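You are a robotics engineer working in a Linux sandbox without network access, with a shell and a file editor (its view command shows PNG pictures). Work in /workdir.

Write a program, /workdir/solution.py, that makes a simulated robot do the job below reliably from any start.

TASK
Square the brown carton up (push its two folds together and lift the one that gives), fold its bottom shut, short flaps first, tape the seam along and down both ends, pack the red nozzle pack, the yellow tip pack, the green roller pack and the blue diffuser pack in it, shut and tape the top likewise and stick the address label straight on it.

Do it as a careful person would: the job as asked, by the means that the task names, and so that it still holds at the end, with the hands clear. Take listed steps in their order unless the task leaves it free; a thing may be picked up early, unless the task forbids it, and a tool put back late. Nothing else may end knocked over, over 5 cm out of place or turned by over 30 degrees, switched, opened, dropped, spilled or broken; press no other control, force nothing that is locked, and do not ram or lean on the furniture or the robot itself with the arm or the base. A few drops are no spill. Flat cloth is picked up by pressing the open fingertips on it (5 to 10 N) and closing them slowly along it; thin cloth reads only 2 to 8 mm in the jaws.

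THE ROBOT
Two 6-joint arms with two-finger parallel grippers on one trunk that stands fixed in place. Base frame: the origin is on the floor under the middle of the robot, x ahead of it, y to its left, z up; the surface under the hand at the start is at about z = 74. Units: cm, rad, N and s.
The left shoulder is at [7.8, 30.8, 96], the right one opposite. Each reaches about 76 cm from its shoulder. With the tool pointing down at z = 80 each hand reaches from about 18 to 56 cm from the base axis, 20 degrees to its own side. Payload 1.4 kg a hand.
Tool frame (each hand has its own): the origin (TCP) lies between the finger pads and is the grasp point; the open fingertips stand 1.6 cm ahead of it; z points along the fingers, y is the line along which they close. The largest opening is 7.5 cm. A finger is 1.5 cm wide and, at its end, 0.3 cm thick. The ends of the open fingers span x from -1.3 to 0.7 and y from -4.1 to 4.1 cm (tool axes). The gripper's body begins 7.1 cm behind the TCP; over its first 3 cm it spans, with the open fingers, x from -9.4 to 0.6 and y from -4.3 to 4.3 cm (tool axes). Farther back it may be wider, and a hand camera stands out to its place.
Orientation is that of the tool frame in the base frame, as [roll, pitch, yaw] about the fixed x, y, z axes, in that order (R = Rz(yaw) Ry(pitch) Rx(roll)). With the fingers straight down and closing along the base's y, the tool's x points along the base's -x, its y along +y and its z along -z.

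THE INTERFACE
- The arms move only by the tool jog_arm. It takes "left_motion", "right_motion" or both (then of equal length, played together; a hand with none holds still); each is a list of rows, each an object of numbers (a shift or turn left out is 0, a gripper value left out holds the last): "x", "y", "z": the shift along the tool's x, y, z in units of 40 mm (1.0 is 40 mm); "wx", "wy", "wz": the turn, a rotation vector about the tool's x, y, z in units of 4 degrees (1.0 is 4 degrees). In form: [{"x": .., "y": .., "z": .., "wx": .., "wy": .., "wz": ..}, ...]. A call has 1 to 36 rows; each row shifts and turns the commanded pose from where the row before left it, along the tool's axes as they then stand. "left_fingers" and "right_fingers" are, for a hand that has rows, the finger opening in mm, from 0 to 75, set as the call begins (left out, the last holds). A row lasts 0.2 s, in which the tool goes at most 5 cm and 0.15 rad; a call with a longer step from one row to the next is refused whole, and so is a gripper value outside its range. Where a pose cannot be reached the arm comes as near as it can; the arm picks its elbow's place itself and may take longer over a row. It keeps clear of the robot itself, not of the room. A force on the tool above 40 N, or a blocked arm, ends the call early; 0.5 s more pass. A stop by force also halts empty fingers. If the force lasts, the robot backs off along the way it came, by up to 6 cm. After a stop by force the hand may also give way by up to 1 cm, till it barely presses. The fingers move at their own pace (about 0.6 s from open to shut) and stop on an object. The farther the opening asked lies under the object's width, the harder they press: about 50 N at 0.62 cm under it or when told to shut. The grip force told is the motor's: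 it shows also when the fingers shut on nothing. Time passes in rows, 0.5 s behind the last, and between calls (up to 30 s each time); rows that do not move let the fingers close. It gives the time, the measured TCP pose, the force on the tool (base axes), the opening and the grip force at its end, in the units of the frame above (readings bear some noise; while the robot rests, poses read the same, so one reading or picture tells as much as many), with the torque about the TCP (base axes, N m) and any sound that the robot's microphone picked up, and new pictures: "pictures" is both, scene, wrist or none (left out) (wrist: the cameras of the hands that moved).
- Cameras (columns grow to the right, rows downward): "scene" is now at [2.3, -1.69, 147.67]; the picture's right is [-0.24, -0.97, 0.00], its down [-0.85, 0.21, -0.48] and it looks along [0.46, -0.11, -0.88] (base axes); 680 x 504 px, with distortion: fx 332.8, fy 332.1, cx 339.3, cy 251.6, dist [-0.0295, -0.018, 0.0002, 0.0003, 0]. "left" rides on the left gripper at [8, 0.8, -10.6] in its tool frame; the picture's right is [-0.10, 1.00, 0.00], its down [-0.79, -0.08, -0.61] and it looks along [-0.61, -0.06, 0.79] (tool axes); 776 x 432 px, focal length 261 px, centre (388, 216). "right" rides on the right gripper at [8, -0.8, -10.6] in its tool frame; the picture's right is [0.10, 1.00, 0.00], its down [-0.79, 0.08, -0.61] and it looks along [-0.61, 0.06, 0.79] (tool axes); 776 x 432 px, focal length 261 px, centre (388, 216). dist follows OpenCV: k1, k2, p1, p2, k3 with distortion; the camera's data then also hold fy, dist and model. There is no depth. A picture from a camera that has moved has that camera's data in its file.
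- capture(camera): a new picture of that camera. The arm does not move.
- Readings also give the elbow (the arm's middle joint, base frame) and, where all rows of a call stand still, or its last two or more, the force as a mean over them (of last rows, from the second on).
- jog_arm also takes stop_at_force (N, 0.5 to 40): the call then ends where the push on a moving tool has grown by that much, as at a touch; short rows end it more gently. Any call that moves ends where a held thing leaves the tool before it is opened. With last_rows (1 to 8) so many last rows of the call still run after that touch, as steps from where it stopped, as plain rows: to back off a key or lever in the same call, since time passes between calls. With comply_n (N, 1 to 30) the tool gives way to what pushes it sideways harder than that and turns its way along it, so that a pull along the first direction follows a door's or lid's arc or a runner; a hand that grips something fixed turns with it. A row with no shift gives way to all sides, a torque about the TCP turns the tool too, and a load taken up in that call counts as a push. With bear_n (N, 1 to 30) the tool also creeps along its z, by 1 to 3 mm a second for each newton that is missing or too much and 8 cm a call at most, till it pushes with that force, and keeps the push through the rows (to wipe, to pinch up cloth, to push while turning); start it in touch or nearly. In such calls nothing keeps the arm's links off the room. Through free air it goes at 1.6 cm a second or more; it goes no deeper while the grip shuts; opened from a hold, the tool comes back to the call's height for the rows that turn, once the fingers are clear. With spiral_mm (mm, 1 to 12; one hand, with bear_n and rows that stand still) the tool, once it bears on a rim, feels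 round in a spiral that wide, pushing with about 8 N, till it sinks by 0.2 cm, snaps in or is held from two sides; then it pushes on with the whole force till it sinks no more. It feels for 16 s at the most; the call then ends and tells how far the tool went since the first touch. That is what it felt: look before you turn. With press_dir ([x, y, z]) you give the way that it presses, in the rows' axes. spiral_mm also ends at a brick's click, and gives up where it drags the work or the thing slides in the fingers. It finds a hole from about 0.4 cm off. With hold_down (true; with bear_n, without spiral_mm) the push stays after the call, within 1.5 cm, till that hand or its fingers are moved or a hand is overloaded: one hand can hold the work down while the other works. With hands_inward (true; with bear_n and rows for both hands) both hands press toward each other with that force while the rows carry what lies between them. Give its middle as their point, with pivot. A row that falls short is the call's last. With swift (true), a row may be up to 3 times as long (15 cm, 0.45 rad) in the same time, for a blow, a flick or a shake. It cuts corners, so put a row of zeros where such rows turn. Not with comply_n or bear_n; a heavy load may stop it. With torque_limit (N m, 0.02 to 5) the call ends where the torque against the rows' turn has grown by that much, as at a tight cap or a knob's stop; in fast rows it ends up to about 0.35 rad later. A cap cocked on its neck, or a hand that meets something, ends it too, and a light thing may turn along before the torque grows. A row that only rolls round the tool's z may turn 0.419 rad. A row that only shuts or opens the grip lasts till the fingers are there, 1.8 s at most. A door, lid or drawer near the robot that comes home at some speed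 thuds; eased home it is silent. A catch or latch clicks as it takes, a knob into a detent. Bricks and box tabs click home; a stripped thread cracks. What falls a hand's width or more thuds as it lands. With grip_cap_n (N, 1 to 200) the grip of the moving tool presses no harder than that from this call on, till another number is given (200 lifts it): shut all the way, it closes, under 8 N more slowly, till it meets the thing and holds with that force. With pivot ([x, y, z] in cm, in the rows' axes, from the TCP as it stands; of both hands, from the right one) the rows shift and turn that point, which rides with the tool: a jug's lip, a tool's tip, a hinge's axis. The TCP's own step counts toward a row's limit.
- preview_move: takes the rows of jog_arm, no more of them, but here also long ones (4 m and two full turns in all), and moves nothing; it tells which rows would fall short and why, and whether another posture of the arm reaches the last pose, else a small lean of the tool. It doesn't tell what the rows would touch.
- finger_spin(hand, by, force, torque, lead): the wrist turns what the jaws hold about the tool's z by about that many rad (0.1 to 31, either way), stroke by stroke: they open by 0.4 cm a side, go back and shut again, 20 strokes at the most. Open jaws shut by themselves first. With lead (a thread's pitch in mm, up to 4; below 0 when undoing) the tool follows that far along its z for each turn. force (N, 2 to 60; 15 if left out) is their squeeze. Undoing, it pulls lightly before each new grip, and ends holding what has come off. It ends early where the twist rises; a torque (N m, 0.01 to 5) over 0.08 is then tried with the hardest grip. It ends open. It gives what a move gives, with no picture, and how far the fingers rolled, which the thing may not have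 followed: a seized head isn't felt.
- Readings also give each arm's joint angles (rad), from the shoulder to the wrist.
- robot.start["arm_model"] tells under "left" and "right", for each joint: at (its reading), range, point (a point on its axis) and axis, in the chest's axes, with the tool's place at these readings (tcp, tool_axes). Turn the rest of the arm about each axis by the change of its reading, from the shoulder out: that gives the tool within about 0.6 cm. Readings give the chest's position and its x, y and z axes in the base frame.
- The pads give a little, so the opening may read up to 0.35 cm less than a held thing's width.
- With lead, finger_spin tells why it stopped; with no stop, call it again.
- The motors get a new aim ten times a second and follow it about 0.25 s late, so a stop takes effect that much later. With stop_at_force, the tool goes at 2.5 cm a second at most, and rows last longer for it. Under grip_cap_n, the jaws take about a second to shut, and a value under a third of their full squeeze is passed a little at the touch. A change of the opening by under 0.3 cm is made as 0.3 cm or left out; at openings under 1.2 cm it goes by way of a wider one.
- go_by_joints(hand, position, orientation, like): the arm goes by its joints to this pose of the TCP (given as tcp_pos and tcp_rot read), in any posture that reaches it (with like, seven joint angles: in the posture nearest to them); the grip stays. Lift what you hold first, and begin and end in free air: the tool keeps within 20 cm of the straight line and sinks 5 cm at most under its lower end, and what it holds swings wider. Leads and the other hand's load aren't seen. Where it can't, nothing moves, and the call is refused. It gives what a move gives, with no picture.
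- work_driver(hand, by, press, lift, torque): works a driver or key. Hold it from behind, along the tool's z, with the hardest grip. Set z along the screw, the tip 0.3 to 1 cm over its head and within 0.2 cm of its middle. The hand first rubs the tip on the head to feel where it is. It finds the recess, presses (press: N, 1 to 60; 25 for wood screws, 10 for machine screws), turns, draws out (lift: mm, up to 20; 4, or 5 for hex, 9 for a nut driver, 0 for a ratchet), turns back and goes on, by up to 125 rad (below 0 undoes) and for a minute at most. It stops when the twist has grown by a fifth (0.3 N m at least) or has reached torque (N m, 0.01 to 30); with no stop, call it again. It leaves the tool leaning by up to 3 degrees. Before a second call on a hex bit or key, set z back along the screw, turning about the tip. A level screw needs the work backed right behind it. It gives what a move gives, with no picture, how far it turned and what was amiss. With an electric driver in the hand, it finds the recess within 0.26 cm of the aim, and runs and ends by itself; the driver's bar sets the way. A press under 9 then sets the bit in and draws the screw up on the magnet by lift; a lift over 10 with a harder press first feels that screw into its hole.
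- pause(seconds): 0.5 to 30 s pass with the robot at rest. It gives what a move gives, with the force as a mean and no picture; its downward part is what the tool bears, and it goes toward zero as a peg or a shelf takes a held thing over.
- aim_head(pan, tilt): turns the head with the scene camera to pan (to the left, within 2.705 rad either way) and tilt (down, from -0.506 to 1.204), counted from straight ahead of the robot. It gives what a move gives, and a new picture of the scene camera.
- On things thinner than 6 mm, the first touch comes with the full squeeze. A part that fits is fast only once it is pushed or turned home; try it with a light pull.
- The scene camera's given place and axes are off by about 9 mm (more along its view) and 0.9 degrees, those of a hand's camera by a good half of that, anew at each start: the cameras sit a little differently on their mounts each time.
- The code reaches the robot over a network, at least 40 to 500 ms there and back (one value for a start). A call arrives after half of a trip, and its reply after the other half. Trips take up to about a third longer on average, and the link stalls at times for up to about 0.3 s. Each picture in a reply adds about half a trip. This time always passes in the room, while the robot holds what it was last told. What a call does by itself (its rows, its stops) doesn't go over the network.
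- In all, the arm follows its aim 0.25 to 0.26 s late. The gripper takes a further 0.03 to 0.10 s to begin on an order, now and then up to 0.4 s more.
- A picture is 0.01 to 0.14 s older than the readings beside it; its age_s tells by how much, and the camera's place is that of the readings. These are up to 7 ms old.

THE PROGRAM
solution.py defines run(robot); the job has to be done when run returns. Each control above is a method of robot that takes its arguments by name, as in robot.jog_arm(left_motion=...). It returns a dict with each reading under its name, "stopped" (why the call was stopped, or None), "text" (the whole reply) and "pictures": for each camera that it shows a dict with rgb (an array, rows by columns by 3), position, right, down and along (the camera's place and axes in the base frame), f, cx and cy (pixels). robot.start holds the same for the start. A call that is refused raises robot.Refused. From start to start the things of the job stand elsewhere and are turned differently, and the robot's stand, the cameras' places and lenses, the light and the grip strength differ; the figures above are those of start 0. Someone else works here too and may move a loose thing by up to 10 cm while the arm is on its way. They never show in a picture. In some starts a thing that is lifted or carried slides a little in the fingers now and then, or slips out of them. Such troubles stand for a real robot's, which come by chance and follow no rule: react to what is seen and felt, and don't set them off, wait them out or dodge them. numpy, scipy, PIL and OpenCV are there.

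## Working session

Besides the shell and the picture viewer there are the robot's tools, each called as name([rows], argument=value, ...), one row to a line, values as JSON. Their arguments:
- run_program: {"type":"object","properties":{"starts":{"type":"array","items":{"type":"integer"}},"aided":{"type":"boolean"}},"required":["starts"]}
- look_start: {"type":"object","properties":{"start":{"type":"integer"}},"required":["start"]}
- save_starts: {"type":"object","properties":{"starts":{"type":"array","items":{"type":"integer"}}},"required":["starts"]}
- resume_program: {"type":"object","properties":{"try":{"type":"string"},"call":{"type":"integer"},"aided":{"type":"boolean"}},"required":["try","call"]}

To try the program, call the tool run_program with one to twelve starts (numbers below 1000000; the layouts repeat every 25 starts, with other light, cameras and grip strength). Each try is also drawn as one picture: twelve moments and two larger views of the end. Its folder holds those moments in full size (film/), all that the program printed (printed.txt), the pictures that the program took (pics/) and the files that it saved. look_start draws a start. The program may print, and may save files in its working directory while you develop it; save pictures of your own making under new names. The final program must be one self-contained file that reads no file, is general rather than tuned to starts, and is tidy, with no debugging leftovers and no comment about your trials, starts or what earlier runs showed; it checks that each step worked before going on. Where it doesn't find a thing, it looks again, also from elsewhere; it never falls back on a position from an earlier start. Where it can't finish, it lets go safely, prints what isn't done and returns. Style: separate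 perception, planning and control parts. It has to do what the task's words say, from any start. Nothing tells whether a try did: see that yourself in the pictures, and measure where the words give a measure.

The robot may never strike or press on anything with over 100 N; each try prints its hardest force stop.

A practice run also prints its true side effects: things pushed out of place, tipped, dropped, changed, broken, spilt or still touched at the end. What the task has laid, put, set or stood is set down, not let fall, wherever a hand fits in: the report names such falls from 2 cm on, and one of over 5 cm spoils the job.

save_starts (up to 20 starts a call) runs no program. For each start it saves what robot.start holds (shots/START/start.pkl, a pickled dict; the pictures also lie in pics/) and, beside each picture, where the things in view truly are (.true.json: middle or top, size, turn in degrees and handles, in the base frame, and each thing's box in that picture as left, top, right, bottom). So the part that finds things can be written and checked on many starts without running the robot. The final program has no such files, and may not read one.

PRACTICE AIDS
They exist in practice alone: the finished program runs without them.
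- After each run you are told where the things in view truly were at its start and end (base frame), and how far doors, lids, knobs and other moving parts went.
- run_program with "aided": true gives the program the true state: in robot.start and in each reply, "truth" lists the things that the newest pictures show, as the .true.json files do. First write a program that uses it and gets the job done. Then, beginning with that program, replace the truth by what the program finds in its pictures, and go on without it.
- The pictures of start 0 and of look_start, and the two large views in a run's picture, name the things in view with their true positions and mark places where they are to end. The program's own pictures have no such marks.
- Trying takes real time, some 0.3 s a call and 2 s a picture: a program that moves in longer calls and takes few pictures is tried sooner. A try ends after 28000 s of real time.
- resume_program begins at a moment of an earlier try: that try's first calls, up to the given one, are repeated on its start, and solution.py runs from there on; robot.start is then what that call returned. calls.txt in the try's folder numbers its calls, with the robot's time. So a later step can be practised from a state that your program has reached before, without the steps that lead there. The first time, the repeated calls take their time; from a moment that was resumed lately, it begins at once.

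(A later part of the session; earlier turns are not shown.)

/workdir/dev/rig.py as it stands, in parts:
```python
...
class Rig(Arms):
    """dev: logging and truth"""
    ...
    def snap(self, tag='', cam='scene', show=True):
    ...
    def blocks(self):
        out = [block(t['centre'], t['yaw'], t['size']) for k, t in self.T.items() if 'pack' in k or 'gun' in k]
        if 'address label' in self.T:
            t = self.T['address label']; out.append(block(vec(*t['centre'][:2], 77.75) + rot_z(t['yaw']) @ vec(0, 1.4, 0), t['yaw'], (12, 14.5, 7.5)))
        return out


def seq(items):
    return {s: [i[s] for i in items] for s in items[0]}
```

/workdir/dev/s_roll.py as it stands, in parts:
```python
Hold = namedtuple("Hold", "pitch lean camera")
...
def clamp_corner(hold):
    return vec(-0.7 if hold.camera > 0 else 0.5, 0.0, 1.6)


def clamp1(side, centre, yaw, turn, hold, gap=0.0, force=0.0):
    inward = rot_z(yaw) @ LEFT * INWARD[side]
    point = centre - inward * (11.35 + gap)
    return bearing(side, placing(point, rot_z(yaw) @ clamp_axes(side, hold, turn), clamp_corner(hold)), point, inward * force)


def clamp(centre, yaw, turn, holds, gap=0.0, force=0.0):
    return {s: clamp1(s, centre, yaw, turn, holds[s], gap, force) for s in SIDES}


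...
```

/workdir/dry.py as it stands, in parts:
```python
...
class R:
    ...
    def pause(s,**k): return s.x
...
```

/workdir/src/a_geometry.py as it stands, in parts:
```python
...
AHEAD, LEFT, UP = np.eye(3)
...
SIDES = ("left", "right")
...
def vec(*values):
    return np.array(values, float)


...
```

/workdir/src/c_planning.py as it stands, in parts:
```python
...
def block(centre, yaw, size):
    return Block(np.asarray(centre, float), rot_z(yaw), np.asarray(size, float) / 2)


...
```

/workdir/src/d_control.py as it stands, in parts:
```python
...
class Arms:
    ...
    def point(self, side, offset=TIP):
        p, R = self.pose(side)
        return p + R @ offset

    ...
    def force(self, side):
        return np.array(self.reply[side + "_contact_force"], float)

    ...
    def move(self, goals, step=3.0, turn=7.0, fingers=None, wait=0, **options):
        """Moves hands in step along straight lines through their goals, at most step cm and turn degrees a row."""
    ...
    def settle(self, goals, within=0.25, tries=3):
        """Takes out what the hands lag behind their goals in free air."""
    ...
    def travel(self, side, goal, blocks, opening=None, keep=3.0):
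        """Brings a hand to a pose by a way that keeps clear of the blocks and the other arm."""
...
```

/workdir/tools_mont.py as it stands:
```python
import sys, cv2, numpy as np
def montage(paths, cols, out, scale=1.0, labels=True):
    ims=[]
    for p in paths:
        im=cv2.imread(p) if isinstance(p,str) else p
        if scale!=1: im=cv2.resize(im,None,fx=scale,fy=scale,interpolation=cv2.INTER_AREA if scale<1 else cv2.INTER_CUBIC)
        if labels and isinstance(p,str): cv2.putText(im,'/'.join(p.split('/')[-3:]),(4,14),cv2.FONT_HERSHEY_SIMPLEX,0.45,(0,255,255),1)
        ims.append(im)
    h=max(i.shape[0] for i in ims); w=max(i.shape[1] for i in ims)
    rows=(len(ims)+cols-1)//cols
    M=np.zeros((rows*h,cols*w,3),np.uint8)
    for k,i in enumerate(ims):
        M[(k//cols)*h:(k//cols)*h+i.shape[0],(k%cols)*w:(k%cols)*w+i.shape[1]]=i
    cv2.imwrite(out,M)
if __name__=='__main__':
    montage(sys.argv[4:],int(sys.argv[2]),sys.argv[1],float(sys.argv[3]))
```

View /workdir/v/m.png

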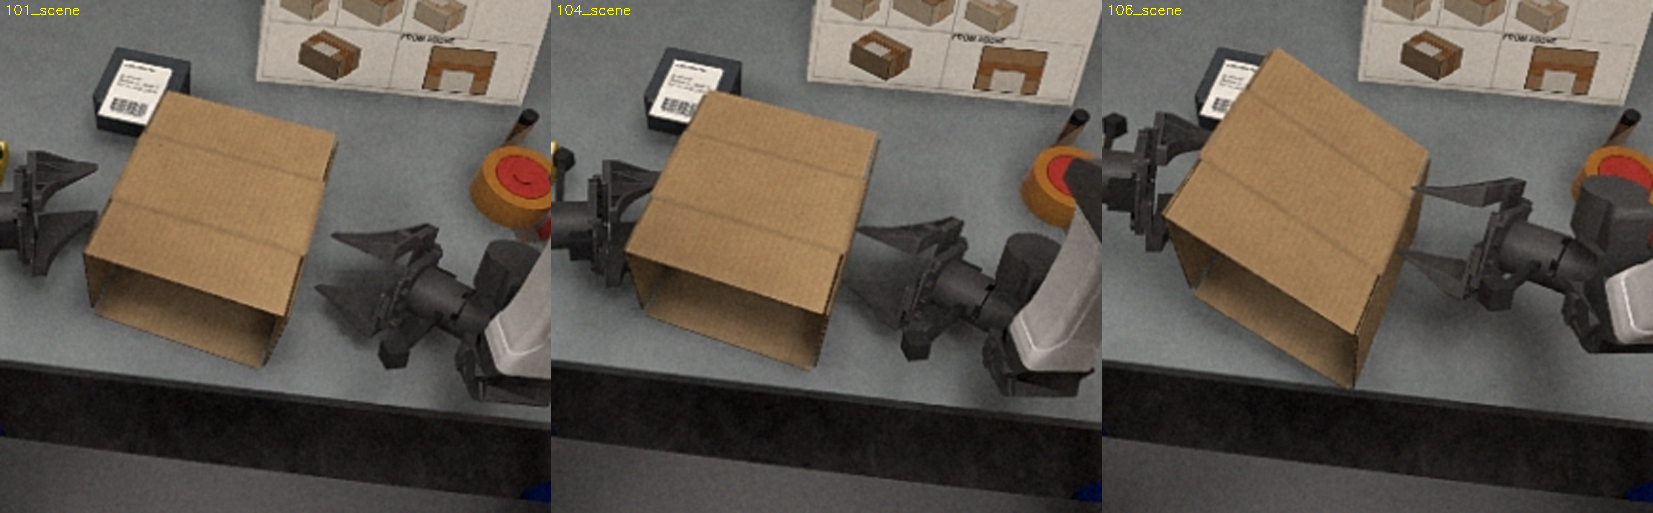

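```bash
cd /workdir && ls && cat mk.sh && cat src/a_geometry.py
```

```text
dev
dry.py
mk.sh
pics
runs
sc.py
shots
solution.py
src
stack.py
start0
tools_mont.py
v
cd /workdir; cat src/a_geometry.py dev/cam.py src/c_planning.py src/d_control.py dev/rig.py "$@" | sed 's/Rot\.from/Rotation.from/g' > solution.py
import math
from collections import namedtuple

import cv2
import numpy as np
from scipy import optimize
from scipy.spatial.transform import Rotation

# =====================================================================================================================
# Geometry: frames, the arms' kinematics and the sizes of the things. Lengths are in cm, angles in degrees unless said.
# =====================================================================================================================

AHEAD, LEFT, UP = np.eye(3)
TABLE = 74.0
SIDES = ("left", "right")
INWARD = {"left": -1.0, "right": 1.0}

Pose = namedtuple("Pose", "p R")
Block = namedtuple("Block", "centre R half")


def vec(*values):
    return np.array(values, float)


def norm(v):
    return float(np.linalg.norm(v))


def unit(v):
    return np.asarray(v, float) / norm(v)


def sin(angle):
    return math.sin(math.radians(angle))


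def cos(angle):
    return math.cos(math.radians(angle))


def wrap(angle, period=360.0):
    return (angle + period / 2) % period - period / 2


def rot_x(angle):
    c, s = cos(angle), sin(angle)
    return np.array([[1, 0, 0], [0, c, -s], [0, s, c]])


def rot_y(angle):
    c, s = cos(angle), sin(angle)
    return np.array([[c, 0, s], [0, 1, 0], [-s, 0, c]])


def rot_z(angle):
    c, s = cos(angle), sin(angle)
    return np.array([[c, -s, 0], [s, c, 0], [0, 0, 1]])


def turn_of(R):
    """The rotation vector (rad) of a rotation matrix."""
    return cv2.Rodrigues(np.asarray(R, float))[0].ravel()


def turned_by(w):
    """The rotation matrix of a rotation vector (rad)."""
    return cv2.Rodrigues(np.asarray(w, float))[0]


def angle_between(Ra, Rb):
    return math.degrees(math.acos(np.clip((np.trace(Ra.T @ Rb) - 1) / 2, -1, 1)))


def pointing(pitch, yaw=0.0, roll=0.0):
    """Tool axes with the fingers down, then leaning forward by pitch and to the left by roll, then turned by yaw."""
    return rot_z(yaw) @ rot_x(roll) @ rot_y(-pitch) @ np.diag([-1.0, 1.0, -1.0])


def tool_axes(z, x):
    """Tool axes with the fingers along z and the camera's side towards x."""
    z = unit(z)
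    x = unit(x - z * np.dot(x, z))
    return np.column_stack([x, np.cross(z, x), z])


TIP = vec(0.0, 0.0, 1.6)


def placing(point, R, offset=TIP):
    """The tool pose that puts a point of the hand (offset, in tool axes) on a point of the room."""
    return Pose(point - R @ offset, R)


def shifted(pose, shift):
    return Pose(pose.p + shift, pose.R)


def between(a, b, t):
    return Pose(a.p + (b.p - a.p) * t, a.R @ turned_by(turn_of(a.R.T @ b.R) * t))


# An arm's links, its joints' limits (rad) and their stiffness (N m / rad).
SHOULDER = {side: vec(6.01, -30.0 * INWARD[side], 96.02) for side in SIDES}
SHOULDER_OUT, UPPER_ARM, FOREARM, FOREARM_BEND, WRIST_LINK, HAND_LINK, HAND_CRANK = 2.0, 26.4, 25.225, 0.24, 7.39, 16.64, 4.4
JOINT_LOW = vec(-2.583, -1.536, 0.035, -1.536, 0.035, -2.059)
JOINT_HIGH = vec(3.019, 2.059, 3.054, 1.536, 3.107, 2.059)
JOINT_STIFFNESS = vec(80, 80, 80, 10, 10, 10)


def solve_joints(side, pose):
    """The joint angles for a tool pose, and by how much (rad) the tightest joint stays within its limits."""
    m = INWARD[side]
    wrist = pose.p - HAND_LINK * pose.R[:, 2] - HAND_CRANK * pose.R[:, 0] - SHOULDER[side]
    pan = math.atan2(wrist[1], wrist[0])
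    local = rot_z(-math.degrees(pan)) @ pose.R
    bend = math.asin(min(1.0, max(-1.0, -local[1, 2])))
    pitch = (math.atan2(local[0, 2], local[2, 2]) + 1.0) % (2 * math.pi) - 1.0
    roll = math.atan2(local[1, 0], local[1, 1])
    out = math.hypot(wrist[0], wrist[1]) - SHOULDER_OUT - WRIST_LINK * math.sin(pitch)
    high = wrist[2] - WRIST_LINK * math.cos(pitch)
    span = math.hypot(out, high)
    elbow = math.acos(min(1.0, max(-1.0, (span ** 2 - UPPER_ARM ** 2 - FOREARM ** 2) / (2 * UPPER_ARM * FOREARM))))
    lift = math.atan2(out, high) - math.atan2(FOREARM * math.sin(elbow), UPPER_ARM + FOREARM * math.cos(elbow))
    q = vec(m * pan, lift, elbow + FOREARM_BEND, pitch - lift - elbow - FOREARM_BEND, math.pi / 2 + m * bend, m * roll)
    return q, min((q - JOINT_LOW).min(), (JOINT_HIGH - q).min(), (UPPER_ARM + FOREARM - span) / 12.0)


def arm_chain(side, q):
    """For joint angles: the places and axes of the six joints, and the tool pose."""
    m = INWARD[side]
    plane = rot_z(math.degrees(m * q[0]))
    pitch = q[1] + q[2] + q[3]
    places = [SHOULDER[side], SHOULDER[side] + SHOULDER_OUT * plane[:, 0]]
    for length, angle in ((UPPER_ARM, q[1]), (FOREARM, q[1] + q[2] - FOREARM_BEND), (WRIST_LINK, pitch)):
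        places.append(places[-1] + length * (math.sin(angle) * plane[:, 0] + math.cos(angle) * UP))
    wrist = plane @ rot_y(math.degrees(pitch))
    R = wrist @ rot_x(math.degrees(m * (q[4] - math.pi / 2))) @ rot_z(math.degrees(m * q[5]))
    axes = [m * UP, plane[:, 1], plane[:, 1], plane[:, 1], m * wrist[:, 0], m * R[:, 2]]
    tool = Pose(places[4] + HAND_LINK * R[:, 2] + HAND_CRANK * R[:, 0], R)
    return np.array(places + [places[4]]), np.array(axes), tool


def reach_margin(side, *poses):
    return min(solve_joints(side, pose)[1] for pose in poses)


def within_reach(side, pose):
    """The pose itself, or the one that the arm comes to with its joints held just within their limits."""
    q, margin = solve_joints(side, pose)
    if margin > 0.01:
        return pose
    q[2] = max(q[2], FOREARM_BEND + 0.12)
    return arm_chain(side, np.clip(q, JOINT_LOW + 0.012, JOINT_HIGH - 0.012))[2]


def bearing(side, pose, point, force):
    """The command under which the soft arm stands at a pose while the hand exerts a force (N) at a point."""
    q = solve_joints(side, pose)[0]
    places, axes, _ = arm_chain(side, q)
    torques = np.einsum("ij,ij->i", np.cross((point - places) / 100.0, force), axes)
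    tool, moved = arm_chain(side, q)[2], arm_chain(side, q + torques / JOINT_STIFFNESS)[2]
    return Pose(pose.p + moved.p - tool.p, moved.R @ tool.R.T @ pose.R)
```

```bash
cd /workdir && cat src/c_planning.py src/d_control.py
```

```text
# =====================================================================================================================
# Planning: what the hands would hit, and ways and holds that keep clear of it.
# =====================================================================================================================

def hand_balls(side, opening):
    """Balls (x, y, z, radius in tool axes) that cover the fingers, the gripper's body and the hand camera."""
    balls = []
    for back in np.linspace(0.0, 8.7, 7):
        for x in np.linspace(0.6, -0.7 - back, 2 + int(back / 2)):
            for y in (opening / 2, opening / 2 + min(0.3 + 0.25 * back, 2.2)):
                balls += [(x, y, 1.6 - back, 0.0), (x, -y, 1.6 - back, 0.0)]
    balls += [(x, y, -8.6, 1.5) for x in (-8.0, -5.6, -3.2, -0.8) for y in (-3.0, 0.0, 3.0)]
    balls += [(-HAND_CRANK, 0.0, z, 3.3) for z in (-11.5, -14.0, -16.6)]
    y = -0.8 * INWARD[side]
    return np.array(balls + [(2.0, y, -11.5, 1.0), (4.5, y, -11.5, 1.0), (8.3, y, -11.2, 2.0)])


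def arm_balls(side, pose, hand):
    """Balls (x, y, z, radius in the room) that cover a hand at a pose and its arm up to the elbow."""
    places, axes, _ = arm_chain(side, solve_joints(side, pose)[0])
    elbow, wrist, bend = places[2:5]
    links = [np.r_[wrist + (elbow - wrist) * t, 4.0] for t in (0.0, 0.25, 0.5, 0.75, 1.0)]
    links += [np.r_[point - 5.5 * INWARD[side] * axes[4], 3.5] for point in (bend, (bend + wrist) / 2)]
    return np.vstack([np.column_stack([pose.p + hand[:, :3] @ pose.R.T, hand[:, 3]]), links])


def block(centre, yaw, size):
    return Block(np.asarray(centre, float), rot_z(yaw), np.asarray(size, float) / 2)


def clearance(balls, blocks):
    """The least distance between balls and blocks; below zero they overlap."""
    least = np.inf
    for centre, R, half in blocks:
        beyond = np.abs((balls[:, :3] - centre) @ R) - half
        distance = np.linalg.norm(np.maximum(beyond, 0), axis=1) + np.minimum(beyond.max(axis=1), 0)
        least = min(least, (distance - balls[:, 3]).min())
    return least


def ball_clearance(a, b):
    a, b = a[a[:, 3] > 0], b[::2]
    return (np.linalg.norm(a[:, None, :3] - b[None, :, :3], axis=2) - a[:, None, 3] - b[None, :, 3]).min()


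TABLE_BLOCK = block((70.0, 0.0, TABLE - 10.0), 0.0, (110.0, 200.0, 20.0))
TRUNK_BLOCK = block((-2.0, 0.0, 110.0), 0.0, (16.0, 20.0, 90.0))


def joint_line(a, b):
    count = int(np.abs((b - a) * (12, 12, 8, 8, 8, 8)).max()) + 1
    return [a + (b - a) * (k + 1) / count for k in range(count)]


def plan_travel(side, start, goal, hand, blocks, other_arm, keep=3.0):
    """Tool poses from start to goal that keep clear of the blocks and the other arm, or None."""
    blocks = blocks + [TABLE_BLOCK, TRUNK_BLOCK]

    def room(pose):
        balls = arm_balls(side, pose, hand)
        return min(clearance(balls, blocks), ball_clearance(balls, other_arm) - 1.0)

    ends = [(pose, room(pose)) for pose in (start, goal)]

    def free(a, b):
        for q in joint_line(a, b):
            pose = arm_chain(side, q)[2]
            need = min([keep] + [at - 0.2 + 0.2 * norm(pose.p - end.p) for end, at in ends])
            if room(pose) < need:
                return False
        return True

    random = np.random.default_rng(0)
    first, last = (np.clip(solve_joints(side, pose)[0], JOINT_LOW, JOINT_HIGH) for pose in (start, goal))
    trees = [[first]], [[last]]
    way = [first, last] if free(first, last) else None
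    for attempt in range(600):
        if way:
            break
        grown, facing = trees[attempt % 2], trees[1 - attempt % 2]
        branch = grown[random.integers(len(grown))]
        pose = arm_chain(side, branch[-1])[2]
        step = (5 * UP - 4 * pose.R[:, 2]) * random.uniform(0, 2) + random.normal(0, 4, 3)
        q, margin = solve_joints(side, Pose(pose.p + step, turned_by(random.normal(0, 0.2, 3)) @ pose.R))
        if margin < 0.05 or not free(branch[-1], q):
            continue
        grown.append(branch + [q])
        nearest = min(facing, key=lambda b: norm(b[-1] - q))
        if free(q, nearest[-1]):
            way = (grown[-1] + nearest[::-1])[::1 - 2 * (attempt % 2)]
    if not way:
        return None
    joints, at = [], 0
    while at < len(way) - 1:
        far = next(k for k in range(len(way) - 1, at, -1) if k == at + 1 or free(way[at], way[k]))
        joints += joint_line(way[at], way[far])
        at = far
    return [arm_chain(side, q)[2] for q in joints[:-1]] + [goal]


# =====================================================================================================================
# Control: moving the soft arms.
# =====================================================================================================================

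class Trouble(Exception):
    """A step did not work."""


class Arms:
    """Keeps the commanded pose of both hands and turns tool poses into the robot's rows."""

    def __init__(self, robot):
        self.robot = robot
        self.reply = robot.start
        self.aim = {side: self.pose(side) for side in SIDES}
        self.load = {side: np.zeros((0, 4)) for side in SIDES}

    def pose(self, side):
        turn = Rotation.from_euler("xyz", self.reply[side + "_tcp_rot"]).as_matrix()
        return Pose(np.array(self.reply[side + "_tcp_pos"], float), turn)

    def point(self, side, offset=TIP):
        p, R = self.pose(side)
        return p + R @ offset

    def opening(self, side):
        return float(self.reply[side + "_finger_gap"])

    def force(self, side):
        return np.array(self.reply[side + "_contact_force"], float)

    def hand(self, side, opening=None):
        return np.vstack([hand_balls(side, self.opening(side) if opening is None else opening), self.load[side]])

    def balls(self, side):
        return arm_balls(side, self.pose(side), self.hand(side))

    def send(self, paths, fingers, options):
        """One call of the robot. Returns whether it ran to its end."""
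        call = dict(options)
        for side, path in paths.items():
            rows = []
            for a, b in zip([self.aim[side]] + path, path):
                step = np.r_[a.R.T @ (b.p - a.p), np.degrees(turn_of(a.R.T @ b.R))] / 4.0
                rows.append(dict(zip(("x", "y", "z", "wx", "wy", "wz"), map(float, step))))
            call[side + "_motion"] = rows
            self.aim[side] = path[-1]
        call.update({side + "_fingers": float(np.clip(10 * value, 0, 75)) for side, value in fingers.items()})
        self.reply = self.robot.jog_arm(**call)
        whole = not self.reply["stopped"] and not fell_short(self.reply["text"])
        if not whole:
            self.aim.update({side: self.pose(side) for side in paths})
        return whole

    def move(self, goals, step=3.0, turn=7.0, fingers=None, wait=0, **options):
        """Moves hands in step along straight lines through their goals, at most step cm and turn degrees a row."""
        goals = {side: goal if isinstance(goal, list) else [goal] for side, goal in goals.items()}
        at = {side: self.aim[side] for side in goals}
        paths = {side: [] for side in goals}
        for k in range(max(map(len, goals.values()))):
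            to = {side: goal[min(k, len(goal) - 1)] for side, goal in goals.items()}
            count = 1 + int(max(max(norm(to[s].p - at[s].p) / step, angle_between(at[s].R, to[s].R) / turn) for s in to))
            for side in to:
                paths[side] += [within_reach(side, between(at[side], to[side], (i + 1) / count)) for i in range(count)]
            at = to
        paths = {side: path + path[-1:] * wait for side, path in paths.items()}
        for first in range(0, len(paths[side]), 36):
            if not self.send({side: path[first:first + 36] for side, path in paths.items()}, fingers or {}, options):
                return False
        return True

    def grip(self, side, opening, **options):
        return self.move({side: self.aim[side]}, fingers={side: opening}, wait=3, **options)

    def settle(self, goals, within=0.25, tries=3):
        """Takes out what the hands lag behind their goals in free air."""
        for _ in range(tries):
            again = {}
            for side, goal in goals.items():
                now, aim = self.pose(side), self.aim[side]
                if norm(goal.p - now.p) > within:
                    again[side] = Pose(aim.p + np.clip(goal.p - now.p, -1, 1), between(now, goal, 0.7).R @ now.R.T @ aim.R)
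            if not again:
                break
            self.move(again, step=1.0, turn=3.0)

    def travel(self, side, goal, blocks, opening=None, keep=3.0):
        """Brings a hand to a pose by a way that keeps clear of the blocks and the other arm."""
        hand = self.hand(side, max(self.opening(side), opening or 0.0))
        way = plan_travel(side, self.aim[side], goal, hand, blocks, self.balls(SIDES[side == "left"]), keep)
        if way is None:
            raise Trouble(f"no free way for the {side} hand")
        if not self.move({side: way}, step=4.8, turn=8.2, fingers=None if opening is None else {side: opening}):
            raise Trouble(f"the {side} hand was stopped on its way")

    def pause(self, seconds):
        self.reply = self.robot.pause(seconds=seconds)


def fell_short(text):
    return any(words in text for words in ("short", "reach"))
```

```bash
cd /workdir && cat dev/rig.py dev/s_roll.py dev/e12.py; cat dry.py
```

```text
np.set_printoptions(precision=2, suppress=True, linewidth=170)
import pickle


class Rig(Arms):
    """dev: logging and truth"""
    def __init__(self, robot):
        super().__init__(robot)
        self.T = {}; self.n = 0; self.log = []; self.tlog = []; self.quiet = True
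        self.note(robot.start)

    def send(self, paths, fingers, options):
        ok = super().send(paths, fingers, options)
        self.n += 1
        self.log.append((self.n, {s: tuple(a) for s, a in self.aim.items()}, {k: v for k, v in self.reply.items() if k != 'pictures'}))
        pickle.dump(self.log, open('log.pkl', 'wb'))
        self.note(self.reply)
        if not ok: print('#%d NOT WHOLE' % self.n, self.reply['stopped'], self.reply['text'][:300])
        if not self.quiet:
            for s in paths: self.report(s)
        return ok

    def move(self, goals, **k):
        for s, g in goals.items():
            m = [solve_joints(s, p) for p in (g if isinstance(g, list) else [g])]
            i = int(np.argmin([x[1] for x in m]))
            if m[i][1] < 0: print('!! unreachable #%d' % (self.n + 1), s, i, len(m), round(m[i][1], 2), m[i][0])
        return super().move(goals, **k)

    def report(self, s):
        p, R = self.pose(s)
        print('#%d' % self.n, s[0], p.round(1), 'e', (p - self.aim[s].p).round(1), np.degrees(turn_of(R @ self.aim[s].R.T)).round(0), 'F', self.force(s), 'g', self.opening(s), self.reply.get('sound') or '')

    def pause(self, seconds):
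        super().pause(seconds); self.n += 1

    def note(self, x):
        if x.get('truth'):
            self.T.update({t['name'].replace('brown carton ', ''): t for t in x['truth']})
            self.tlog.append((self.n, x['truth']))
            pickle.dump(self.tlog, open('truth.pkl', 'wb'))
            self.fresh = [t['name'].replace('brown carton ', '') for t in x['truth']]

    def snap(self, tag='', cam='scene', show=True):
        x = self.robot.capture(camera=cam)
        self.n += 1
        self.note(x)
        if show and x.get('truth'):
            c = self.T.get('brown carton')
            names = {'left wall': 'th'}
            print('  #%d' % self.n, tag, c and (c['centre'], c['yaw'], c['tilt']), ' '.join('%s=%.0f' % (names.get(k) or k[0] + k.split()[1][0].upper(), self.T[k]['now']) for k in sorted(self.fresh) if 'now' in self.T[k] and (k == 'left wall' or ('flap' in k and abs(self.T[k]['now']) > 1))))
        return x

    def by(self, side, *d):
        return shifted(self.aim[side], vec(*d))

    def blocks(self):
        out = [block(t['centre'], t['yaw'], t['size']) for k, t in self.T.items() if 'pack' in k or 'gun' in k]
        if 'address label' in self.T:
            t = self.T['address label']; out.append(block(vec(*t['centre'][:2], 77.75) + rot_z(t['yaw']) @ vec(0, 1.4, 0), t['yaw'], (12, 14.5, 7.5)))
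        return out


def seq(items):
    return {s: [i[s] for i in items] for s in items[0]}


Hold = namedtuple("Hold", "pitch lean camera")


def clamp_axes(side, hold, turn):
    along, inward = rot_y(turn - hold.pitch) @ -UP, INWARD[side] * LEFT
    return tool_axes(along * cos(hold.lean) + inward * sin(hold.lean), (along * sin(hold.lean) - inward * cos(hold.lean)) * hold.camera)


def clamp_corner(hold):
    return vec(-0.7 if hold.camera > 0 else 0.5, 0.0, 1.6)


def clamp1(side, centre, yaw, turn, hold, gap=0.0, force=0.0):
    inward = rot_z(yaw) @ LEFT * INWARD[side]
    point = centre - inward * (11.35 + gap)
    return bearing(side, placing(point, rot_z(yaw) @ clamp_axes(side, hold, turn), clamp_corner(hold)), point, inward * force)


def clamp(centre, yaw, turn, holds, gap=0.0, force=0.0):
    return {s: clamp1(s, centre, yaw, turn, holds[s], gap, force) for s in SIDES}


def plan_holds(path, F):
    holds = {}
    for s in SIDES:
        best = []
        for cam in (1, -1):
            for rho in (50, 56, 62):
                for psi in range(-50, 135, 5):
                    h = Hold(psi, rho, cam)
                    poses = [clamp1(s, *k, h, 0, F) for k in path] + [clamp1(s, *k, h, 3) for k in (path[0], path[-1])]
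                    best.append((min(reach_margin(s, *poses), 0.15) - 0.0005 * abs(psi - 45 - path[-1][2] / 2) + 0.01 * cam, h))
        holds[s] = max(best)[1]
        print(s, max(best))
    return holds


def roll(r, C, yaw, size, E, eyaw, turn=90, F=10, opening=7.0, top=90.6):
    lift = vec(C[0], C[1], top); over = vec(E[0], E[1], top)
    path = [(C, yaw, 0)] + [(lift + (over - lift) * t, yaw + (eyaw - yaw) * t, turn * (0.1 + 0.9 * t)) for t in np.arange(0, 7) / 6] + [(E, eyaw, turn)]
    H = plan_holds(path, F)
    for s in SIDES:
        r.travel(s, clamp1(s, C, yaw, 0, H[s], 3), r.blocks() + [size], opening)
    r.settle(clamp(C, yaw, 0, H, 3)); r.snap()
    r.quiet = False
    r.move(seq([clamp(*path[0], H), clamp(*path[0], H, -0.3, 6)]), step=1, turn=3)
    tips = {s: r.point(s, clamp_corner(H[s])) for s in SIDES}
    g = norm(tips['left'] - tips['right']) / 2 - 11.35
    print('gap', g, (tips['left'] + tips['right']) / 2 - C)
    r.move(clamp(*path[0], H, g, F), step=1, turn=3); r.snap()
    r.move(clamp(*path[1], H, g, F), step=1.5, turn=3); r.snap()
    r.move(seq([clamp(*k, H, g, F) for k in path[2:-1]]), step=1.5, turn=4); r.snap()
    r.move(clamp(*path[-1], H, g, F), step=0.7, turn=3); r.snap()
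    r.move(seq([clamp(*path[-1], H, g), clamp(*path[-1], H, 3)]), step=1, turn=3); r.snap()
    r.quiet = True
def run(robot):
    r = Rig(robot)
    r.pause(0.5); r.snap()
    c = r.T['brown carton']; C=vec(*c['centre']); C[2]=81.85; yaw=c['yaw']+90
    roll(r,C,yaw,block(C,yaw,(25.1,23.5,15.7)),vec(41,-3,86.4),0)
#!/usr/bin/env python3
# dry.py START [RUN CALL]: runs solution.py on a kinematic stand-in that only follows the rows
import sys,pickle,json,glob,os,numpy as np
from scipy.spatial.transform import Rotation as Rot
s=int(sys.argv[1]); st=pickle.load(open(f'/workdir/shots/{s}/start.pkl','rb'))
tr={}
for c in ['scene','right','left']:
    for t in json.load(open(f'/workdir/shots/{s}/pics/000_{c}.true.json'))['things']: tr[t['name']]=t
st['truth']=list(tr.values())
if len(sys.argv)>2:
    log=pickle.load(open(glob.glob('/workdir/runs/%03d_*/log.pkl'%int(sys.argv[2]))[0],'rb'))
    k=int(sys.argv[3]) if len(sys.argv)>3 else 10**9
    for n,_,x in log:
        if n<=k:
            st.update(x)
    import re
    d=glob.glob('/workdir/runs/%03d_*/'%int(sys.argv[2]))[0]
    if os.path.exists(d+'truth.pkl'):
        for n,T in pickle.load(open(d+'truth.pkl','rb')):
            if n<=k+1: tr.update({t['name']:t for t in T})
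    if os.environ.get('CARTON'):
        x,y,yaw=map(float,os.environ['CARTON'].split(',')); tr['brown carton'].update(centre=[x,y,74.2],yaw=yaw)
    st['truth']=list(tr.values())
class R:
    class Refused(Exception): pass
    start=st
    def __init__(s): s.x=dict(st)
    def jog_arm(s,**k):
        s.x=dict(s.x); s.x['stopped']=None; s.x['text']=''
        for h in ('left','right'):
            p=np.array(s.x[h+'_tcp_pos'],float); Q=Rot.from_euler('xyz',s.x[h+'_tcp_rot'])
            for r in k.get(h+'_motion',[]):
                p=p+Q.apply([4*r.get(a,0) for a in 'xyz']); Q=Q*Rot.from_rotvec(np.radians([4*r.get('w'+a,0) for a in 'xyz']))
            s.x[h+'_tcp_pos']=p.tolist(); s.x[h+'_tcp_rot']=Q.as_euler('xyz').tolist()
            if h+'_fingers' in k: s.x[h+'_finger_gap']=k[h+'_fingers']/10
        return s.x
    def capture(s,**k): return s.x
    def pause(s,**k): return s.x
os.makedirs('/tmp/dry',exist_ok=True); os.chdir('/tmp/dry')
g={}; exec(open('/workdir/solution.py').read(),g); g['run'](R())
```

View /workdir/start0/pics/000_scene.png

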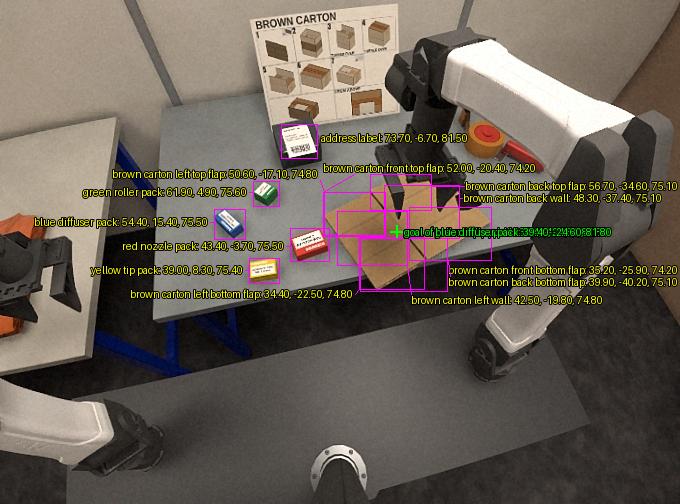

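```bash
cd /workdir && ls runs | tail -5; cat runs/030_start5/printed.txt | tail -40; cat dev/e10.py; cat sc.py
```

```text
026_start5
027_start5
028_start5
029_start5
030_start5
  #2  ([45.3, 1.2, 74.2], -103.0, 0) th=87
left (0.1525, Hold(pitch=75, lean=62, camera=1))
right (np.float64(0.05329660295026669), Hold(pitch=55, lean=62, camera=-1))
  #7  ([45.3, 1.2, 74.2], -103.0, 0) th=87
#8 l [47.7 13.5 82. ] e [ 1.4  1.8 -0. ] [ 0. -1.  4.] F [1.2 6.3 1. ] g 6.96 
#8 r [ 42.  -11.1  82.2] e [ 0.3 -1.1 -0.3] [-0.  1. -2.] F [-2.3 -5.4 -0.3] g 6.99 
gap -0.39307800464956166 [-0.31 -0.08  0.2 ]
#9 l [47.6 13.4 82.2] e [ 2.6  2.9 -0. ] [ 2. -2.  8.] F [ 2.1  7.  -2.5] g 6.96 
#9 r [ 42.  -11.1  82.3] e [ 0.6 -1.8 -0.7] [-1.  1. -3.] F [-2.2 -8.1 -1.1] g 6.99 
  #10  ([45.1, 1.1, 74.2], -103.0, 0) th=92
#11 l [46.3 12.1 90.8] e [ 1.1  1.6 -0.4] [ 2. -1.  4.] F [ 3.9  3.  -3. ] g 6.99 
#11 r [ 41.3 -10.2  91. ] e [-0.1 -0.8 -0.7] [-0.  1. -1.] F [ 0.  -3.4 -3.7] g 6.99 
  #12  ([42.7, 0.4, 78.6], -107.0, 24) th=119
#13 l [40.5  7.4 92.5] e [0.  0.4 0.1] [-0. -0.  0.] F [-5.1 -1.1 -1. ] g 6.96 
#13 r [ 41.8 -14.1  93.3] e [ 1.  -0.2  1.9] [ 3. -4. -2.] F [0.3 1.1 4.7] g 6.96 
  #14  ([37.5, -4.9, 74.2], -95.0, 0) bT=5 th=90
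#15 l [40.6  7.4 88.6] e [0.1 0.5 0.4] [-0. -0.  0.] F [-0.2  0.8  0.7] g 6.96 
#15 r [ 43.2 -14.2  92.7] e [ 2.3 -0.3  5.5] [ 7. -6. -4.] F [-1.5 -0.7 15.7] g 6.92 
  #16  ([37.4, -5.0, 74.6], -94.0, 5) bT=6 th=90
#17 l [41.  13.2 86.6] e [-0.   0.1  0.1] [-1.  0. -0.] F [-1.1 -1.1  0.1] g 6.96 
#17 r [ 42.8 -19.6  91.4] e [ 1.6 -0.7  4.8] [ 6. -3. -5.] F [-2.5 -3.9 14.2] g 6.92 
  #18  ([37.3, -5.0, 74.5], -93.0, 4) bT=9 th=69
def run(robot):
    r = Rig(robot)
    r.note(robot.start); r.snap()
    r.quiet=True
    GAP=0.5
    OL=A(0,0.3,1.6); OR=A(0,-GAP/2-0.3,1.6)
    tipof=lambda s: r.pose(s)[0]+r.pose(s)[1]@(OL if s=='left' else OR)
    c = r.T['brown carton']; C0=A(*c['centre']); C0[2]=74; Rc=rot_z(c['yaw']+90)
    W=lambda x,y,z: C0+Rc@A(x,y,z)
    RL=lambda roll: Rc@rot_z(25)@rot([1,0,0],-roll)@pitched(0,0); RR=Rc@rot_z(-25)@rot([1,0,0],40)@pitched(0,0)
    L=lambda p,roll=28: tip(p,RL(roll),OL); Rt=lambda p: tip(p,RR,OR)
    travel(r,left=L(W(-0.5,13.3,6)), right=Rt(W(-0.5,-29,6)), grip=dict(left=0,right=GAP*10))
    r.go(left=L(W(-.5,13.3,2)), right=Rt(W(-.5,-29,2)), step=1.5)
    r.go(left=L(W(-.5,13.3,-1.3)), right=Rt(W(-.5,-29,-1.3)), step=0.5)
    zl=tipof('left')[2]-74; zr=tipof('right')[2]-74
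    r.go(left=L(W(-.5,13.3,zl+.4)), right=Rt(W(-.5,-29,zr+.3)), step=1.5)
    r.go(left=L(W(-.5,10.8,zl+.2)), right=Rt(W(-.5,-25.3,zr+.1)), step=1.0)
    a,c=tipof('left'),tipof('right')
    a[2]=74+zl; c[2]=74+zr
    d=Rc@A(0,1,0)
    def show(tag,cc):
        x=r.snap(show=False); t=r.T['brown carton']
        print('  #',r.n,tag,'lw',r.T['left wall']['now'],r.T['back wall']['now'],'tilt',t['tilt'],Rc.T@(A(*t['centre'])-C0),t['yaw'],'L',Rc.T@(tipof('left')-a),r.last['left_contact_force'],'R',Rc.T@(tipof('right')-cc),r.last['right_contact_force'],r.last['stopped'])
    for F,up in ((4,0),(7,1.5),(10,3),(13,4),(16,4.5),(19,4.5)):
        cc=c+UP*up
        r.go(left=loaded('left',L(a),[(a,d*F*0.7+UP*7)]),right=loaded('right',Rt(cc),[(cc,-d*F+UP*(F*up/37+(up==0)*2))]), step=0.8,turn=2)
        show(F,cc)
        if r.T['left wall']['now']>10 or r.last['stopped']: break
    def arc(th,rad=15):
        t=math.radians(th); return c+d*(15-rad*math.cos(t))+UP*(rad*math.sin(t)-0.5)
    def at(th,F,down=0):
        cc=arc(th); return loaded('right',Rt(cc),[(cc,unit(cc-a)*F+UP*down)])
    r.go(left=loaded('left',L(a),[(a,d*3+UP*7)]),right=[at(20,7),at(30,5)],step=1,turn=3); show(30,arc(30))
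    r.go(left=[loaded('left',L(a,k),[(a,d*2+UP*6)]) for k in (28,32,36,40)],right=[at(t,3) for t in (40,50,60,70)],step=1.2,turn=3); show(70,arc(70))
    r.go(left=[loaded('left',L(a,k),[(a,d*2+UP*6)]) for k in (44,48,50)],right=[at(t,2) for t in (80,90,100)],step=1.2,turn=3); show(100,arc(100))
    r.go(right=[at(t,1.5,1) for t in (110,)],step=1.2,turn=3); show(110,arc(110))
    r.go(left=[L(a+d*k+UP*0.4,50) for k in (2,5,7)],right=[at(t,0.5,2) for t in (117,125,133)],step=1.2,turn=3); show(133,arc(133))
    r.go(right=[at(t,0,1) for t in (125,115,105)],step=1.2,turn=3); show(105,arc(105))
    r.go(right=[Rt(arc(95,15.3)),Rt(arc(85,15.5)),Rt(arc(75,16)),Rt(arc(70,19))],step=1.2,turn=3); show(0,arc(70,19))
#!/usr/bin/env python3
# usage: sc.py run cam cols scale x0,y0,x1,y1 [indices...]
import sys,glob,cv2
from tools_mont import montage
d=glob.glob('/workdir/runs/%03d_*'%int(sys.argv[1]))[0]
fs=sorted(glob.glob(d+'/pics/*_%s.png'%sys.argv[2])) if sys.argv[2]!='film' else sorted(glob.glob(d+'/film/*.png'))
if len(sys.argv)>6: fs=[fs[int(i)] for i in sys.argv[6:]]
ims=[]
for f in fs:
    im=cv2.imread(f)
    if sys.argv[2] in('left','right'): im=cv2.rotate(im,cv2.ROTATE_180)
    if sys.argv[5]!='-':
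        x0,y0,x1,y1=map(int,sys.argv[5].split(',')); im=im[y0:y1,x0:x1]
    k=float(sys.argv[4]); im=cv2.resize(im,None,fx=k,fy=k,interpolation=cv2.INTER_CUBIC if k>1 else cv2.INTER_AREA)
    cv2.putText(im,f.split('/')[-1][:-4],(4,14),cv2.FONT_HERSHEY_SIMPLEX,0.45,(0,255,255),1); ims.append(im)
montage(ims,int(sys.argv[3]),'/workdir/v/m.png')
```

View /workdir/runs/030_start5/film.png

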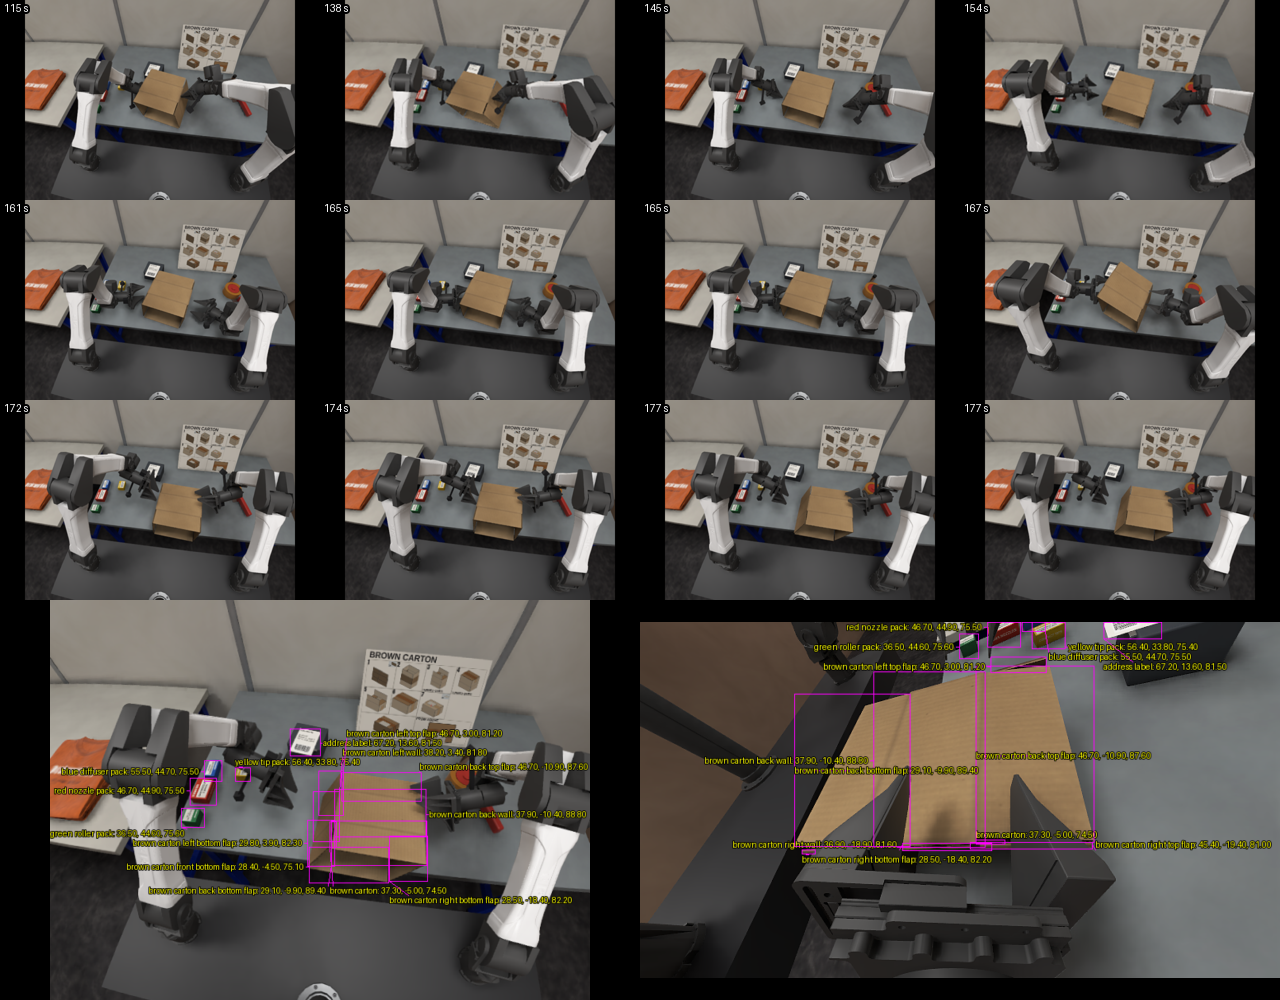

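```bash
cd /workdir && cat > dev/e13.py <<'EOF'
def run(robot):
    r = Rig(robot)
    r.pause(0.5); r.snap()
    c = r.T['brown carton']; C=vec(*c['centre']); C[2]=81.85; yaw=c['yaw']+90
    H={'left':Hold(60,62,1),'right':Hold(55,62,-1)}
    def show(tag):
        r.snap(show=False)
        c=r.T['brown carton']
        print(' #',r.n,tag,c['centre'],c['yaw'],c['tilt'],'th',r.T['left wall']['now'],'Lz',r.T['left wall']['centre'][2],'Rz',r.T['right wall']['centre'][2],'right wall' in r.fresh,
              'tips',[r.point(s,clamp_corner(H[s])).round(1) for s in SIDES],r.force('left'),r.force('right'))
    for s in SIDES:
        r.travel(s, clamp1(s, C, yaw, 0, H[s], 3), r.blocks() + [block(C,yaw,(25.1,23.5,15.7))], 7.0)
    r.settle(clamp(C, yaw, 0, H, 3))
    for F in (10,18):
        r.move(seq([clamp(C,yaw,0,H), clamp(C,yaw,0,H,-0.4,F)]), step=1, turn=3); show(F)
        for dz in (1,2,3,0):
            r.move(clamp(C+UP*dz,yaw,0,H,-0.4,F),step=0.5); show(dz)
        r.move(seq([clamp(C,yaw,0,H), clamp(C,yaw,0,H,1.5)]), step=1, turn=3); show('off')
    r.move(clamp(C,yaw,0,H,0), step=1, turn=3)
    r.move(clamp(C,yaw,0,H,0), wait=8, bear_n=5, hands_inward=True); show('in'); print(r.reply['text'][:500])
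    for dz in (1,2,3,0):
        r.move(clamp(C+UP*dz,yaw,0,H,0),step=0.5, bear_n=5, hands_inward=True); show(dz)
EOF
./mk.sh dev/s_roll.py dev/e13.py && CARTON=45.3,1.2,-103 ./dry.py 5 27 2>&1 | grep -E '!!|Error|line' | head
```

```text
(no output)
```

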